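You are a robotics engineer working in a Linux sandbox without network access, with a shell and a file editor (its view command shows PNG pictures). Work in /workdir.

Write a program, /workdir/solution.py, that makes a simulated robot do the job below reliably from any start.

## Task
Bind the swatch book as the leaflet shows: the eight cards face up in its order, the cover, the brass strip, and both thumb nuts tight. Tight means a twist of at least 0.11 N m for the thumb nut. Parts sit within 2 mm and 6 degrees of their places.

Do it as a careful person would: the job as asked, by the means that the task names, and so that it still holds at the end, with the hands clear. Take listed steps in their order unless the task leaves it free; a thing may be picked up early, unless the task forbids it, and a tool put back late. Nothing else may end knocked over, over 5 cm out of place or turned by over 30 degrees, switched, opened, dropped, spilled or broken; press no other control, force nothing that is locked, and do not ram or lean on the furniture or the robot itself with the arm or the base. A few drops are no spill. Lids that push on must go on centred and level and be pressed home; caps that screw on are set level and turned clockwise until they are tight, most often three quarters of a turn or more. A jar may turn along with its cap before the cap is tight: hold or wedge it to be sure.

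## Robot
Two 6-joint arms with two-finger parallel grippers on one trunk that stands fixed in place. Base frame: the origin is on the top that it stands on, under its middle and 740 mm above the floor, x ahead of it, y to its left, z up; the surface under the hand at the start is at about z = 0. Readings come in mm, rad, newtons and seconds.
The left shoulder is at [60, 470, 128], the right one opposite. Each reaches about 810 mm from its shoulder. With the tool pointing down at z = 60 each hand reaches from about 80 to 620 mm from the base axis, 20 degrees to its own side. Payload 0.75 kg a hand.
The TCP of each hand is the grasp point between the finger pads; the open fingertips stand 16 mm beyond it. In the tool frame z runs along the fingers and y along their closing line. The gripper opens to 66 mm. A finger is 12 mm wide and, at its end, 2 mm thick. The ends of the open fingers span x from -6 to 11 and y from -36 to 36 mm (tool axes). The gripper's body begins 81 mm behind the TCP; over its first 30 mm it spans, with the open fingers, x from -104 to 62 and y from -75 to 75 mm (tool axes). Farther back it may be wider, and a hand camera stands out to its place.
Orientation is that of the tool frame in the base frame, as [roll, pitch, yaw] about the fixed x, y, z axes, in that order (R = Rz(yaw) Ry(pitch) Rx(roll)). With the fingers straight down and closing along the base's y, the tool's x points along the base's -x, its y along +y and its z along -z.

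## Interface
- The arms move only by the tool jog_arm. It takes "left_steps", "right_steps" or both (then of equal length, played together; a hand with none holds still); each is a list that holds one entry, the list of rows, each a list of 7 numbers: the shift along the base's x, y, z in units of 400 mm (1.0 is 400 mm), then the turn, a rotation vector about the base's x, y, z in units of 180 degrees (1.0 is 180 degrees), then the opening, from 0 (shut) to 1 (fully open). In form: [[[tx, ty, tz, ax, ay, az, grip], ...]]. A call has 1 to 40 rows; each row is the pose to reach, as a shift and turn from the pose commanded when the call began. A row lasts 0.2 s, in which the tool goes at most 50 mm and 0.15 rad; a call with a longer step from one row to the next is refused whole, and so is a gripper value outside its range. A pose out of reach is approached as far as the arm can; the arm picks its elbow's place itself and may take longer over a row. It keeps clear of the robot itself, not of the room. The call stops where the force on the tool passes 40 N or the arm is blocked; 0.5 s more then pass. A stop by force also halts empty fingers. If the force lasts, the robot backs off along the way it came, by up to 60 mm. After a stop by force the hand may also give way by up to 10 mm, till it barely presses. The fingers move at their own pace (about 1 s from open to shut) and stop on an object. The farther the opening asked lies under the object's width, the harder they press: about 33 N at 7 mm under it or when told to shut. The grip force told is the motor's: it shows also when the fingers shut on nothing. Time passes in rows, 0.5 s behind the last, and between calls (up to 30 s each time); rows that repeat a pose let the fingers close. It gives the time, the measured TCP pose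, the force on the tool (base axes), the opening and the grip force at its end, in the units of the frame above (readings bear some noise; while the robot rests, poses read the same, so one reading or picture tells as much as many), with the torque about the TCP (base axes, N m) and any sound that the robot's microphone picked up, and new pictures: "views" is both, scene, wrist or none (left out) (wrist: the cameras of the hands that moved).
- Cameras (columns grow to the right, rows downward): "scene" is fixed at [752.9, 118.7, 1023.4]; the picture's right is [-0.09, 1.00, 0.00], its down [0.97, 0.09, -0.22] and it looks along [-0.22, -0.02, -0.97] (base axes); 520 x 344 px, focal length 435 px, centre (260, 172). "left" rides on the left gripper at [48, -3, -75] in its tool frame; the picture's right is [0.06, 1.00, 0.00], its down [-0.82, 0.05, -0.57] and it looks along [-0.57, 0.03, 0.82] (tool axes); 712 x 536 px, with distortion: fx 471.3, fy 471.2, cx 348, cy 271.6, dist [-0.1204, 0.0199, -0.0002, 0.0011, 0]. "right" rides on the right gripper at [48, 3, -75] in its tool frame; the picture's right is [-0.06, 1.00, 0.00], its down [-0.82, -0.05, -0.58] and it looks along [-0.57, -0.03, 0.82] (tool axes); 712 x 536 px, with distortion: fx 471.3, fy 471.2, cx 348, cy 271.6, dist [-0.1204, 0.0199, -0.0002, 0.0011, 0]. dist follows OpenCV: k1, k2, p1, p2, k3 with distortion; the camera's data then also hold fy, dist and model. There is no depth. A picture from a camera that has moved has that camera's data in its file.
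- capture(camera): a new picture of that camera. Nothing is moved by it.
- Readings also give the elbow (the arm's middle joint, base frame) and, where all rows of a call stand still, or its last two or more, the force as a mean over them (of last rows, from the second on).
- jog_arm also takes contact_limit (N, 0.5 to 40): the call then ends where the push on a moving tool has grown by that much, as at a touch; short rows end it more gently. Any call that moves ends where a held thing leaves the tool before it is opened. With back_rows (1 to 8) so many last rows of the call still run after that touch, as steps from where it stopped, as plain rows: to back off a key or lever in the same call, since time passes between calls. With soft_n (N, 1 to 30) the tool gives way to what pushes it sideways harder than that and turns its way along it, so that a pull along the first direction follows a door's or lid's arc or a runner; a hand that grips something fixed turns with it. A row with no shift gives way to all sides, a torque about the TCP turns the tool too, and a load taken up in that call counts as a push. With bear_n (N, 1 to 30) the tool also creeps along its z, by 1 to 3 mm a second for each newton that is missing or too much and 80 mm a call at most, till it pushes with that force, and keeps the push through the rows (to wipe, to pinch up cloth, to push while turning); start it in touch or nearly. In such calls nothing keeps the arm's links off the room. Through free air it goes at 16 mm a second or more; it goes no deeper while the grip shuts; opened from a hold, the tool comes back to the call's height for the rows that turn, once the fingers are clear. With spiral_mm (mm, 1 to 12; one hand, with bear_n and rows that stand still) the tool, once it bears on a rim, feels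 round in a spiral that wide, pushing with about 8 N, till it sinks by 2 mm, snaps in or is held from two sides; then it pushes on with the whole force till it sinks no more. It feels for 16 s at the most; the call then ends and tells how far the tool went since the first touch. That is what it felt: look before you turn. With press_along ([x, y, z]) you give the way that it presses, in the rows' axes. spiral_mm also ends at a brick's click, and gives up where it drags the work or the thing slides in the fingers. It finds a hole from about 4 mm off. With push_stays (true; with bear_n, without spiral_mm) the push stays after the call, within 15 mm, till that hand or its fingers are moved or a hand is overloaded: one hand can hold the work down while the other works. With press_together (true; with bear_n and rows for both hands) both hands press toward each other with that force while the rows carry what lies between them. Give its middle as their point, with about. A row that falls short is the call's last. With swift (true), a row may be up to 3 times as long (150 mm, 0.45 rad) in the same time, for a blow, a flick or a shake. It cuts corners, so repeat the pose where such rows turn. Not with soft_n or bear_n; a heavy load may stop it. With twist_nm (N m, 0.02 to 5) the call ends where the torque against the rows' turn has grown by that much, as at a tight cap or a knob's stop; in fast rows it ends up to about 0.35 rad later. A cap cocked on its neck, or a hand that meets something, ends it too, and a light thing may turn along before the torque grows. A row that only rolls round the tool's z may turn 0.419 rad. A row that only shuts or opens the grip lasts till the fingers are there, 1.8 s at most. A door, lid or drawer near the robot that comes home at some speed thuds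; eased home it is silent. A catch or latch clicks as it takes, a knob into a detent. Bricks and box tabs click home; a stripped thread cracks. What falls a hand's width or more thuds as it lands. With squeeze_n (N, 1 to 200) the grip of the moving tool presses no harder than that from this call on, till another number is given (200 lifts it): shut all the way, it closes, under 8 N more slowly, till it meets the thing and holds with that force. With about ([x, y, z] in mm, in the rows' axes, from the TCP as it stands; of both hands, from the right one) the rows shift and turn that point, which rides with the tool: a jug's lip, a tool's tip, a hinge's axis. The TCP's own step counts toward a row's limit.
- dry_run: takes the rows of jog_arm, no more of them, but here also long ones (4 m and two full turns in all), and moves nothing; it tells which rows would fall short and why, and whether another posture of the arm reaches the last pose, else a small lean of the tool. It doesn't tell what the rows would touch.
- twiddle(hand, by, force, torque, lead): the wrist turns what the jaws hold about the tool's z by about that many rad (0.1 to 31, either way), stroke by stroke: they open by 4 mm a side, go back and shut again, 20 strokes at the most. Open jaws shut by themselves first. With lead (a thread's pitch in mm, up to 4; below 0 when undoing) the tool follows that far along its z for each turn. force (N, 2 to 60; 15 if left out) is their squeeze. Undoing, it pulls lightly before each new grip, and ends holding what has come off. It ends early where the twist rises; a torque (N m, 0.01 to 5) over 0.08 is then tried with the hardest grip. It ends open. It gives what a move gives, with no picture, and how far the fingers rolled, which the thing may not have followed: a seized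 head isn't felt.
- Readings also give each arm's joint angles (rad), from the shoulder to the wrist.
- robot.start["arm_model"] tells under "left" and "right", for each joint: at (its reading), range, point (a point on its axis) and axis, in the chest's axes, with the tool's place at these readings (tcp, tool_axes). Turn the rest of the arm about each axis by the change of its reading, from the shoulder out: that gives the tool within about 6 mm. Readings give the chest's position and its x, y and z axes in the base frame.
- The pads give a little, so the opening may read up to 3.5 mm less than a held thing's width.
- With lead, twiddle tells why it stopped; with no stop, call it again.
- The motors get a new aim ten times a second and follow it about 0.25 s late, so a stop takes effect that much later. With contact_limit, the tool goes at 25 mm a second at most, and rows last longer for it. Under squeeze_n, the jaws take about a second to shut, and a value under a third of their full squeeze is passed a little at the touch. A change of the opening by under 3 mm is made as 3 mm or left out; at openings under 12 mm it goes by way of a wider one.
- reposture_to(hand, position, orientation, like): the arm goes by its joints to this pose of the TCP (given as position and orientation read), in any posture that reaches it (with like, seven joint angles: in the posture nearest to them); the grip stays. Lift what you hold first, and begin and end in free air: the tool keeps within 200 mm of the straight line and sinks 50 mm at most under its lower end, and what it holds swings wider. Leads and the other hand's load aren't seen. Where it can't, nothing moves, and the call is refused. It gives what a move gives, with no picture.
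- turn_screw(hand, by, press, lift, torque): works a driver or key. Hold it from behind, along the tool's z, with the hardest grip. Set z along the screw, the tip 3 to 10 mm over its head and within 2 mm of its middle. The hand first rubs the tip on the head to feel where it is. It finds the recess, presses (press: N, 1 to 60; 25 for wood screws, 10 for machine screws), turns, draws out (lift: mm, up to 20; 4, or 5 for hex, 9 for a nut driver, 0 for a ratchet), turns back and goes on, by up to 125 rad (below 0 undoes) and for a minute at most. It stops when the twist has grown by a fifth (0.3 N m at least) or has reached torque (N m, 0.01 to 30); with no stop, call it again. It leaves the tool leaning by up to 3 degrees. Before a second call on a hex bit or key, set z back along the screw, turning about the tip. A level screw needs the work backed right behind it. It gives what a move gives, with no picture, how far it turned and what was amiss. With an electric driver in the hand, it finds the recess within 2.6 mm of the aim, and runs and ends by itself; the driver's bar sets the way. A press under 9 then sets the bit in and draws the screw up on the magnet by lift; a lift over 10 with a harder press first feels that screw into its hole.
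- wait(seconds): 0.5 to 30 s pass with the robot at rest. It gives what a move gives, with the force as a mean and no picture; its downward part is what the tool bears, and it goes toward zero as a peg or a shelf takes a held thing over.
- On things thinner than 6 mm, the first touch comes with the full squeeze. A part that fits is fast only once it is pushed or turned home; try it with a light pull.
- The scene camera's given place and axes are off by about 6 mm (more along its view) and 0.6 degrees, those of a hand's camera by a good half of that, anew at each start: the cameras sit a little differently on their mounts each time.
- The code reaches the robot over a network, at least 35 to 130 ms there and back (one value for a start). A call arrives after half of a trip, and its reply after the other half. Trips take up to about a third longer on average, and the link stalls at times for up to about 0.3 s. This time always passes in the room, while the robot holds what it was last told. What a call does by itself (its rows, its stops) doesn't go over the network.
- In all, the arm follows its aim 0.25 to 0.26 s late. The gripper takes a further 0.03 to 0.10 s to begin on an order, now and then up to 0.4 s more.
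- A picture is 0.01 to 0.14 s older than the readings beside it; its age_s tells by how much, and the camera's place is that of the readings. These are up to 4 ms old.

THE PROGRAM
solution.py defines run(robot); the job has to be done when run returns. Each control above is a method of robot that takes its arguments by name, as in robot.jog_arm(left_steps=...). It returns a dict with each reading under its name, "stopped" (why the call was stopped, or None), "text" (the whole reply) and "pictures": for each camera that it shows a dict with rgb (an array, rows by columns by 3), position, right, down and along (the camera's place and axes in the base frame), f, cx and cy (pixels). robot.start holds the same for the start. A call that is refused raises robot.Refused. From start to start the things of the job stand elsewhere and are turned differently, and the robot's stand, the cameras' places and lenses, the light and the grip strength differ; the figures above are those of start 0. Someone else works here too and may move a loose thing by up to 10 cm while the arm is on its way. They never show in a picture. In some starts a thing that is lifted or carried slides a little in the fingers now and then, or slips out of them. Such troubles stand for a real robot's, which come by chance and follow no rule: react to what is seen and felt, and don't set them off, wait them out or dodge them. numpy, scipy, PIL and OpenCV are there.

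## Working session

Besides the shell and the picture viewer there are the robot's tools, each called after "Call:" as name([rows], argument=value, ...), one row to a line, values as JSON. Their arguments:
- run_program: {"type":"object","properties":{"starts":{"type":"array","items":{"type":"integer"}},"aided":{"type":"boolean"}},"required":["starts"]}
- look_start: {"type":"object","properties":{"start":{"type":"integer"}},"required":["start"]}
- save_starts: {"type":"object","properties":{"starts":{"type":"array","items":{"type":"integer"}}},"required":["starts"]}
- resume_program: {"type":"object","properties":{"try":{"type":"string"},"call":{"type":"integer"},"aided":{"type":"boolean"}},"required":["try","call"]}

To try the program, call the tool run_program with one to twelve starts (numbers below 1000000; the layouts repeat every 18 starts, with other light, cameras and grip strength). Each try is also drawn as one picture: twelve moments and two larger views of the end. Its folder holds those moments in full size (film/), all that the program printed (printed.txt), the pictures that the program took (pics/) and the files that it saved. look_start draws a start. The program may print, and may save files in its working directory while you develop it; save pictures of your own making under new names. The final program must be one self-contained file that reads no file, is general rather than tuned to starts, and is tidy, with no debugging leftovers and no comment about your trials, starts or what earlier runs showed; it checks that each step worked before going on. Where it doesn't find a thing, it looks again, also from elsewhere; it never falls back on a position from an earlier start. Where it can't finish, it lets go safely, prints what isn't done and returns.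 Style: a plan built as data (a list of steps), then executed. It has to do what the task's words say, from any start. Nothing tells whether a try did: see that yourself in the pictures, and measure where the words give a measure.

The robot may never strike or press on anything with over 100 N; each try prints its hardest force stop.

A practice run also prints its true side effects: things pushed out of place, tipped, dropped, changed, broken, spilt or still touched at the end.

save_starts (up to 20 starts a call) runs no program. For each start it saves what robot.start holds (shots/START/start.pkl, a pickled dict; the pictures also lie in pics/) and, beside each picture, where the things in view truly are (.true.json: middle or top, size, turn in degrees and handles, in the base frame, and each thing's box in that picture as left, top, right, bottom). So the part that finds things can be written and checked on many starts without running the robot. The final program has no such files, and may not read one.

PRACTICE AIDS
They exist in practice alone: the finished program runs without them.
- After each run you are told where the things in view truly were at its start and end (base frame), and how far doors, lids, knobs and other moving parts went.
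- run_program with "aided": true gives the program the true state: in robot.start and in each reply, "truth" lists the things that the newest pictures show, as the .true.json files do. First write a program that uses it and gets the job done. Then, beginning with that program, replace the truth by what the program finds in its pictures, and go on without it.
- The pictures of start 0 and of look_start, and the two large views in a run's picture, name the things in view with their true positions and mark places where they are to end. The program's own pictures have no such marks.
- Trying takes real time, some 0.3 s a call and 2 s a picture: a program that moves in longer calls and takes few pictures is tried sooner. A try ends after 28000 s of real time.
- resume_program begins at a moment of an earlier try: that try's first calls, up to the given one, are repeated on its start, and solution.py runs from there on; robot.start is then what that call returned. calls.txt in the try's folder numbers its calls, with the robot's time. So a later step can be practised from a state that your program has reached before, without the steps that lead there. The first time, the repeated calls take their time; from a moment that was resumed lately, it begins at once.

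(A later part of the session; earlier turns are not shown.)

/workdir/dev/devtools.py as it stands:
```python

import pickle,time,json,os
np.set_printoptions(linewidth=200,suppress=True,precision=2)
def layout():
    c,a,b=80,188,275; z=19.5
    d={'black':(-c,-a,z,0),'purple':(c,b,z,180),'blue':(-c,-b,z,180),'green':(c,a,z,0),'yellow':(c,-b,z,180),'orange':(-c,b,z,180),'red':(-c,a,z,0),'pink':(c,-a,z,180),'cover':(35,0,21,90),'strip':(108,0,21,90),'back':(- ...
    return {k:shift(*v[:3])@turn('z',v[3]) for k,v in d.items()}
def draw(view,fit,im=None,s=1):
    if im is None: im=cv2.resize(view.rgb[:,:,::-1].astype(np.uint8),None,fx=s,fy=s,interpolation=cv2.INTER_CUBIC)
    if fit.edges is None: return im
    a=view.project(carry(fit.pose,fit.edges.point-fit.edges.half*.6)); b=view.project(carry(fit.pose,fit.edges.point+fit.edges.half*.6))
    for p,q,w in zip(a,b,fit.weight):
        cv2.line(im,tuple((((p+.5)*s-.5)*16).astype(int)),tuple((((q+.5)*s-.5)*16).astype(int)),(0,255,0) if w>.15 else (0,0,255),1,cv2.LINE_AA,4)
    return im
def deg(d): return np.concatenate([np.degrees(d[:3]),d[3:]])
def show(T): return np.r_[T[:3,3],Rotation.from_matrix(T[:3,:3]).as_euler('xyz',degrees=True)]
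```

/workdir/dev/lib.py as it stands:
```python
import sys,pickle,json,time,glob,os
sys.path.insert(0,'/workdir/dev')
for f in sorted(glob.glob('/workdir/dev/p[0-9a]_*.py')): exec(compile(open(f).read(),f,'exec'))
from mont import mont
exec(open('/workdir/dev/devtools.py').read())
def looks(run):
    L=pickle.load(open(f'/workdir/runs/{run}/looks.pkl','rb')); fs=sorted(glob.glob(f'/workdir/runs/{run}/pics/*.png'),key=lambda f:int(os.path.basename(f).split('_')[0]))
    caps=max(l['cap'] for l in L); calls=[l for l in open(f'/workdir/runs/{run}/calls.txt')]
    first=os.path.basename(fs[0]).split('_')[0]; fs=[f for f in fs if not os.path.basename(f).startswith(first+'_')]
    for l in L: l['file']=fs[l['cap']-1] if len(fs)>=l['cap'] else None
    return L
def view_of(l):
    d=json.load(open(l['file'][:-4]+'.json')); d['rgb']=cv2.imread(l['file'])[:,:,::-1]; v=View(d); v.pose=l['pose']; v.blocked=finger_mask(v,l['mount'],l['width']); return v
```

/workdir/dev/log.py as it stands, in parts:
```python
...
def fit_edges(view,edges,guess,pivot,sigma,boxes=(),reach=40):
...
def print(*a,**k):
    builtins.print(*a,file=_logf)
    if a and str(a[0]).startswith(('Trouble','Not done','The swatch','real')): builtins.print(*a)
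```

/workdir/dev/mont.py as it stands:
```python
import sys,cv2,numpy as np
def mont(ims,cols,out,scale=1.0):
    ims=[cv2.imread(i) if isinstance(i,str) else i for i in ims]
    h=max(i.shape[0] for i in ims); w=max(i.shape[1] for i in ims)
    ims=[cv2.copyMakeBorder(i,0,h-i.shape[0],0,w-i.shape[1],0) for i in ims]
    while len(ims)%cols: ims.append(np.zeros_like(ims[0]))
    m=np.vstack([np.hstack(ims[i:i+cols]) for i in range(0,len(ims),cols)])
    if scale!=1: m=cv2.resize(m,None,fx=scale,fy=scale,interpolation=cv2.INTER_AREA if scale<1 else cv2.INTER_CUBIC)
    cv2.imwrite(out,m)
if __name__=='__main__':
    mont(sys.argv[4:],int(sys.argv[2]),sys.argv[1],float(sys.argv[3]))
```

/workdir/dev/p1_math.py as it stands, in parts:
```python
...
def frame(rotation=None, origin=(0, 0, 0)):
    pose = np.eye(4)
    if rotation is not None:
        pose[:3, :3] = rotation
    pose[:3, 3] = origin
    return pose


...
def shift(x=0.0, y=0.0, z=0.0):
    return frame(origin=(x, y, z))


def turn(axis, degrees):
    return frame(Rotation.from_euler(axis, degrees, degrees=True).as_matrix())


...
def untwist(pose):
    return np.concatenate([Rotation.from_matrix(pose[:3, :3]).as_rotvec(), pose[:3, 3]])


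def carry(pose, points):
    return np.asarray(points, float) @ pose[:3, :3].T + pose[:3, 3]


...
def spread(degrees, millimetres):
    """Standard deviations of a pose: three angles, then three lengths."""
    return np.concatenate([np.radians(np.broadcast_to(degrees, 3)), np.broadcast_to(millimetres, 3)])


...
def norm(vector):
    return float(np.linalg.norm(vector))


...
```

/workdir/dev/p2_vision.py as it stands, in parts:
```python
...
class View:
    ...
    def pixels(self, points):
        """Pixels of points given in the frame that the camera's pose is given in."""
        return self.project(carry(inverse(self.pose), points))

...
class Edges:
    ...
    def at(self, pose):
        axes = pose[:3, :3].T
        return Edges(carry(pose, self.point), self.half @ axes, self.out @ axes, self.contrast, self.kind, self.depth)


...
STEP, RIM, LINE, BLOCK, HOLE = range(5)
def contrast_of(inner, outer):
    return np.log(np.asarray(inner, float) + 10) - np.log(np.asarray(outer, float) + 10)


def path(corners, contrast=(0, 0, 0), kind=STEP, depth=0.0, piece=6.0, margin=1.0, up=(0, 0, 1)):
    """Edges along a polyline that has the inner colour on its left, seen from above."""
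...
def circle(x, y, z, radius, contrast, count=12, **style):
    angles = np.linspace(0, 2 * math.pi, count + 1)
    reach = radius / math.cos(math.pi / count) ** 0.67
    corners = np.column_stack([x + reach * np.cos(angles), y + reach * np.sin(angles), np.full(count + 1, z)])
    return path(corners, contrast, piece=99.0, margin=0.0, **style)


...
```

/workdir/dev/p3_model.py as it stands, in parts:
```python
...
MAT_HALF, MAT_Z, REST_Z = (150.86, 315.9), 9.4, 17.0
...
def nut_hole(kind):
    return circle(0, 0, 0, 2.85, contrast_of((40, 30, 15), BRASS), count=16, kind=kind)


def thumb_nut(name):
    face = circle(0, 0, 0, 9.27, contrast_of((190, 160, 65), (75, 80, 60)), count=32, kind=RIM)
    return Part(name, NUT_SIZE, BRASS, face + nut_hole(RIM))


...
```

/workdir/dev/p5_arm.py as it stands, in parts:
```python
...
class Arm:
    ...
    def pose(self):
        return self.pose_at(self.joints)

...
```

View /tmp/m.png

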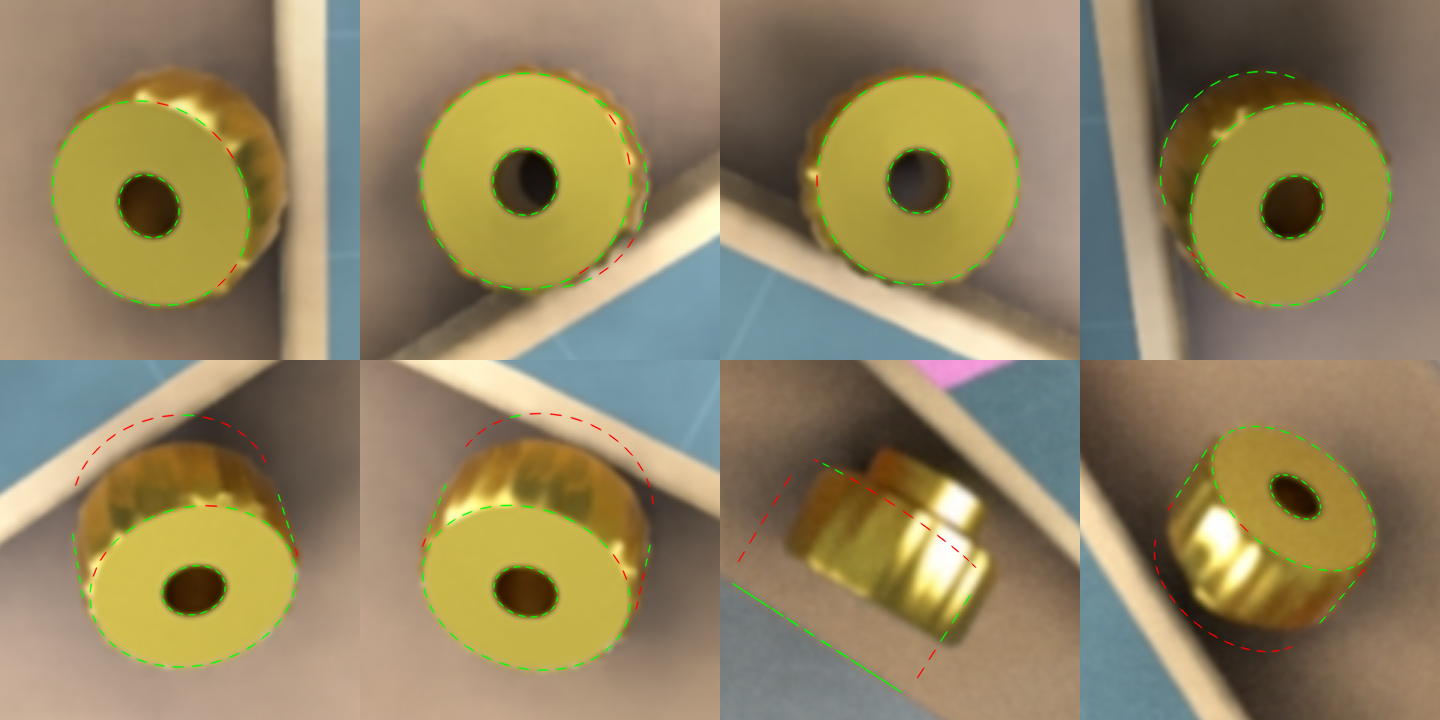

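```bash
cd /workdir/dev; cat > t_nut3.py <<'E'
from lib import *
NUT_DRUMS = [(9.85, 0.0, -9.0), (6.0, -9.0, -13.0)]
R0,R1,R2=9.27,9.4,5.7
HK=STEP
def nut_outline(eye):
    """The edges of a nut that are seen from a point of its own frame."""
    brass, sight = contrast_of((190, 160, 65), (75, 80, 60)), eye / norm(eye)
    edges = circle(0, 0, 0, R0, brass, count=32, kind=RIM) + circle(0, 0, -9, R1, brass, count=32, kind=RIM)
    edges += circle(0, 0, -13, R2, brass, count=20, kind=RIM)
    if abs(sight[2]) > 0.25:
        edges += nut_hole(HK).at(shift(z=-13.0 * (sight[2] < 0)))
    if abs(sight[2]) < 0.9:
        for side, (radius, top, bottom) in itertools.product((-1, 1), NUT_DRUMS):
            out = np.cross(sight, (0, 0, side)) / norm(sight[:2])
            edges += path([out * radius + (0, 0, top), out * radius + (0, 0, bottom)], brass, kind=RIM, piece=2.0, up=np.cross(out, (0, 0, -1)))
    rays = edges.point[:, None] + np.arange(0.5, 20, 0.5)[:, None] * sight
    radii = np.linalg.norm(rays[..., :2], axis=-1)
    hidden = [(radii < radius - 0.6) & (rays[..., 2] < top) & (rays[..., 2] > bottom) for radius, top, bottom in NUT_DRUMS]
    return edges[~np.any(hidden, (0, 2))]
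HULL=np.array([(r*math.cos(a),r*math.sin(a),z) for r,z in ((9.6,0),(9.6,-9),(6,-13)) for a in np.arange(12)*math.pi/6])
def ways(xy,ground):
    for lean,count in ((0,1),(21,6),(43,10),(90,12),(180,1)):
        for yaw in np.arange(count)*360/count:
            way=turn('z',yaw)@turn('y',lean)@shift(z=5)
            yield shift(*xy,ground-carry(way,HULL)[:,2].min())@way
if __name__=='__main__':
  ims=[]
  for r,c,t in (('031_start1',(-3,-327),(-6,-329,8)),('031_start12',(171,-133.5),(166,-133,9))):
    for l in looks(r)[4:]:
        v=view_of(l); res=[]; t0=time.time()
        for g in ways(c,0):
            seen=inverse(v.pose)@g; eye=inverse(seen)[:3,3]
            mid=seen@shift(z=-5)
            f=fit_edges(v,nut_outline(eye),seen,mid,spread((8,8,0.1),(4,4,4)),(),40)
            f=fit_edges(v,nut_outline(inverse(f.pose)[:3,3]),f.pose,f.pose@shift(z=-5),spread((8,8,0.1),(2,2,2)),(),8)
            res.append((f.weight.sum()-0.3*len(f.weight) if f.weight is not None else -99,f))
        res.sort(key=lambda e:-e[0]); print(r,l['n'],'%.1fs'%(time.time()-t0))
        last=[]
        for m,f in res:
            P=v.pose@f.pose
            if all(norm(P[:3,2]-a)>0.2 for a in last) and len(last)<3:
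                last.append(P[:3,2]); print('   %.1f %.0f %.2f'%(m,f.found,f.share),carry(P,(0,0,-6.5))-t,'tilt %.0f az %.0f'%(math.degrees(math.acos(P[2,2])),math.degrees(math.atan2(P[1,2],P[0,2]))))
        f=res[0][1]; im=draw(v,f,s=3); p=(v.pixels(np.array([t]))[0]*3).astype(int); im=cv2.copyMakeBorder(im,200,200,200,200,0); ims.append(im[p[1]+20:p[1]+380,p[0]+20:p[0]+380])
  cv2.imwrite('/tmp/m.png',np.vstack([np.hstack(ims[i:i+4]) for i in range(0,8,4)]))
E
python3 t_nut3.py
```

```text
031_start1 9 1.0s
   27.4 66 0.90 [-0.44 -0.27  1.43] tilt 22 az -90
   12.4 47 0.70 [-2.33 -1.04  9.62] tilt 23 az 166
   10.6 46 0.71 [ 2.57 -1.72 -1.36] tilt 22 az -152
031_start1 10 1.0s
   33.5 63 0.95 [ 0.7  -0.69 -0.27] tilt 18 az -109
   25.2 54 0.82 [ 0.43 -0.13  2.93] tilt 32 az -106
   22.0 57 0.68 [ 0.44 -1.46  1.79] tilt 163 az 68
031_start1 11 1.0s
   28.3 62 0.93 [-1.3  -0.92 -0.7 ] tilt 17 az -57
   26.9 61 0.92 [ 0.06 -0.35  1.24] tilt 25 az -92
   17.7 57 0.68 [-0.98 -1.33  0.87] tilt 164 az 121
031_start1 12 1.0s
   27.2 66 0.84 [ 0.43 -0.36  1.17] tilt 21 az -96
   9.7 43 0.65 [-2.83 -2.44 -2.37] tilt 16 az -6
   2.5 40 0.54 [-0.44 -1.69  2.74] tilt 51 az 34
031_start1 13 1.0s
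   25.0 70 0.92 [0.34 0.2  1.71] tilt 21 az -94
   7.4 48 0.67 [-2.29  4.79 -8.7 ] tilt 79 az -90
   6.7 43 0.60 [ 2.13  6.22 -0.45] tilt 100 az 90
031_start1 14 1.0s
   22.4 66 0.86 [-0.1   0.04  1.06] tilt 22 az -94
   5.6 42 0.58 [ 4.28  6.17 -0.05] tilt 103 az 90
   4.0 38 0.58 [-0.69  1.51  7.41] tilt 16 az 121
031_start12 9 1.0s
   15.2 66 0.92 [ 0.05  0.07 -0.24] tilt 43 az 5
   1.9 38 0.58 [-0.3  -3.29  3.66] tilt 55 az -124
   -2.1 34 0.43 [ 6.09  4.04 -3.89] tilt 27 az -174
031_start12 10 1.0s
   30.2 75 0.94 [ 0.17 -0.26  0.93] tilt 43 az 5
   6.8 48 0.59 [2.69 0.92 0.32] tilt 64 az -150
   5.8 52 0.59 [-0.2  -0.85  1.96] tilt 114 az 32
```

View /tmp/m.png

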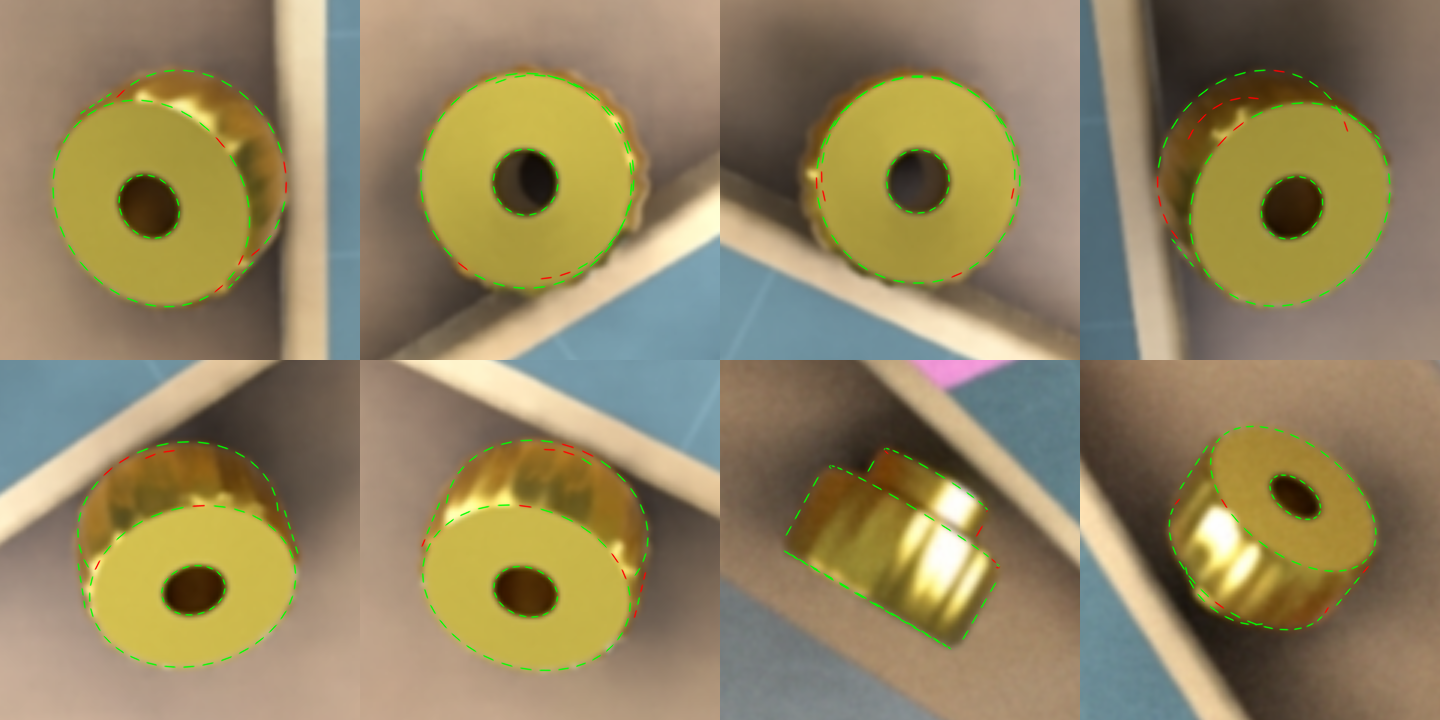

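```bash
cd /workdir/dev; sed -i 's/(radii < radius - 0.6)/(radii < radius - 0.3)/; s/(rays\[..., 2\] < top) & (rays\[..., 2\] > bottom)/(rays[..., 2] < top) \& (rays[..., 2] > bottom)/' t_nut3.py; cat > t_nut4.py <<'E'
from t_nut3 import *
old=thumb_nut('x').edges
for r in ('030_start23','030_start24','030_start25','030_start27'):
    for l in looks(r):
        if l['who'][0]=='check_grip' and 'nut' in l['held']: g=l['tool']@l['grip']; sg=spread(1,(2,2,.3)); w='grip'
        elif l['who'][0]=='locate' and l['parts']['strip'][1] is not None:
            k='first thumb nut' if l['parts']['first thumb nut'][1] is None else 'second thumb nut'; g=l['parts'][k][0]; sg=spread(.5,(4,4,.15)); w='loc'
        else: continue
        v=view_of(l); seen=inverse(v.pose)@g
        a=fit_edges(v,old,seen,seen,sg,(),40); b=fit_edges(v,nut_outline(inverse(seen)[:3,3]),seen,seen,sg,(),40)
        s=''
        if w=='loc':
            res=[]
            for q in ways(g[:2,3],MAT_Z):
                e=inverse(v.pose)@q; f=fit_edges(v,nut_outline(inverse(e)[:3,3]),e,e@shift(z=-5),spread((8,8,0.1),(4,4,4)),(),40)
                f=fit_edges(v,nut_outline(inverse(f.pose)[:3,3]),f.pose,f.pose@shift(z=-5),spread((8,8,0.1),(2,2,2)),(),8)
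                res.append((f.weight.sum()-0.3*len(f.weight) if f.weight is not None else -99,f.share,math.degrees(math.acos((v.pose@f.pose)[2,2])),(v.pose@f.pose)[2,3]))
            res.sort(reverse=True); s=str(np.array(res[0]))+str(np.array(next(x for x in res if x[2]>15)))
        print(r[-2:],l['n'],w,'%.2f %.2f m%.0f'%(a.share,b.share,b.weight.sum()-0.3*len(b.weight)),deg(untwist(inverse(a.pose)@b.pose))[[0,1,3,4,5]],s)
E
python3 t_nut4.py | awk 'NR%2==1' | head -60
```

```text
23 93 loc 0.98 0.98 m31 [-0.04 -0.04  0.01 -0.01 -0.01] [31.53  1.    1.63 22.14][23.13  0.98 35.84 20.62]
23 95 grip 1.00 1.00 m21 [ 0.13  0.09 -0.04  0.04  0.07] 
23 97 grip 1.00 1.00 m16 [ 0.02  0.06 -0.01  0.01  0.02] 
23 99 grip 0.89 0.85 m14 [ 0.03  0.19 -0.04  0.03  0.06] 
23 102 loc 0.98 0.98 m26 [ 0.  0. -0. -0.  0.] [26.89  0.98  2.25 21.68][ 20.14   0.69 169.37  10.14]
23 104 grip 0.97 0.81 m8 [-0.08  0.01 -0.01  0.03 -0.01] 
23 106 loc 0.98 0.98 m27 [-0.04 -0.06  0.02 -0.01 -0.01] [27.3   1.    1.31 22.32][16.62  0.92 41.07 21.9 ]
23 108 grip 0.83 0.84 m12 [ 0.11  0.25 -0.08  0.04  0.11] 
23 110 grip 1.00 0.96 m7 [ 0.16  0.25 -0.07  0.03  0.09] 
24 95 loc 0.96 0.96 m25 [-0.04 -0.04  0.01 -0.01 -0.  ] [27.44  0.98  3.5  23.21][22.59  0.98 40.7  23.16]
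24 97 grip 0.94 0.93 m17 [ 0.18  0.14 -0.05  0.05  0.1 ] 
24 99 grip 0.92 0.84 m8 [ 0.    0.11 -0.03  0.01  0.02] 
24 102 loc 0.96 0.96 m27 [ 0.  0. -0. -0.  0.] [28.06  1.    2.87 21.8 ][ 19.47   0.66 178.28  10.72]
24 104 grip 0.94 0.58 m7 [ 0.06 -0.   -0.03 -0.03 -0.01] 
24 106 loc 1.00 1.00 m33 [ 0. -0.  0.  0.  0.] [33.4   1.    0.56 21.64][ 26.96   0.71 177.83  10.63]
24 108 loc 0.98 0.91 m25 [-0.06  0.02 -0.   -0.01  0.  ] [27.41  1.    0.27 22.1 ][11.49  0.73 50.45 20.67]
24 110 grip 0.95 0.94 m12 [ 0.17  0.32 -0.09  0.05  0.12] 
24 112 grip 0.87 0.83 m12 [ 0.19  0.44 -0.1   0.06  0.14] 
25 94 loc 0.81 0.82 m23 [-0.03  0.    0.   -0.01 -0.  ] [26.56  0.81  0.9  22.52][ 14.18   0.6  164.71  10.54]
25 96 grip 0.97 0.96 m15 [-0.02  0.21 -0.04  0.02  0.06] 
25 98 grip 0.97 0.78 m4 [ 0.09  0.09 -0.02  0.01  0.02] 
25 101 loc 0.62 0.62 m8 [ 0. -0. -0. -0. -0.] [15.81  0.87  3.31 25.97][  7.24   0.6  179.06  15.34]
25 103 grip 0.91 0.46 m-3 [-0.04  0.   -0.06  0.03 -0.  ] 
25 105 loc 0.92 0.92 m23 [-0. -0.  0. -0.  0.] [29.25  0.91  4.5  21.56][ 15.44   0.66 178.99  12.23]
25 107 loc 0.94 0.88 m25 [-0.04  0.01  0.   -0.01 -0.  ] [26.44  0.95  1.6  22.21][ 9.63  0.65 52.79 21.71]
25 109 grip 0.97 0.98 m14 [ 0.03  0.54 -0.08  0.02  0.07] 
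25 111 grip 1.00 0.96 m5 [ 0.15  0.33 -0.08  0.04  0.1 ] 
25 113 grip 0.92 0.89 m10 [ 0.18  0.29 -0.08  0.05  0.1 ] 
27 102 loc 0.92 0.84 m25 [-0.03 -0.03  0.01 -0.01 -0.01] [27.03  0.93  0.89 22.13][ 11.1    0.62 164.57  10.08]
27 104 grip 0.97 0.91 m11 [ 0.04  0.28 -0.05  0.03  0.07] 
27 106 grip 0.95 0.91 m13 [ 0.19  0.26 -0.07  0.05  0.1 ] 
27 109 loc 0.71 0.62 m4 [ 0.    0.01 -0.02  0.03  0.  ] [ 9.98  0.75  6.03 26.04][ 7.09  0.71 19.3  25.61]
27 111 grip 0.89 0.47 m-3 [-0.01 -0.03 -0.01 -0.02  0.  ] 
27 113 loc 0.90 0.90 m23 [-0.04 -0.05  0.01 -0.01 -0.  ] [24.14  0.94  0.88 22.15][18.08  0.88 41.49 22.57]
27 115 grip 0.92 0.87 m13 [ 0.23  0.24 -0.05  0.05  0.1 ] 
27 117 grip 0.89 0.91 m5 [ 0.17  0.23 -0.06  0.04  0.08] 
```

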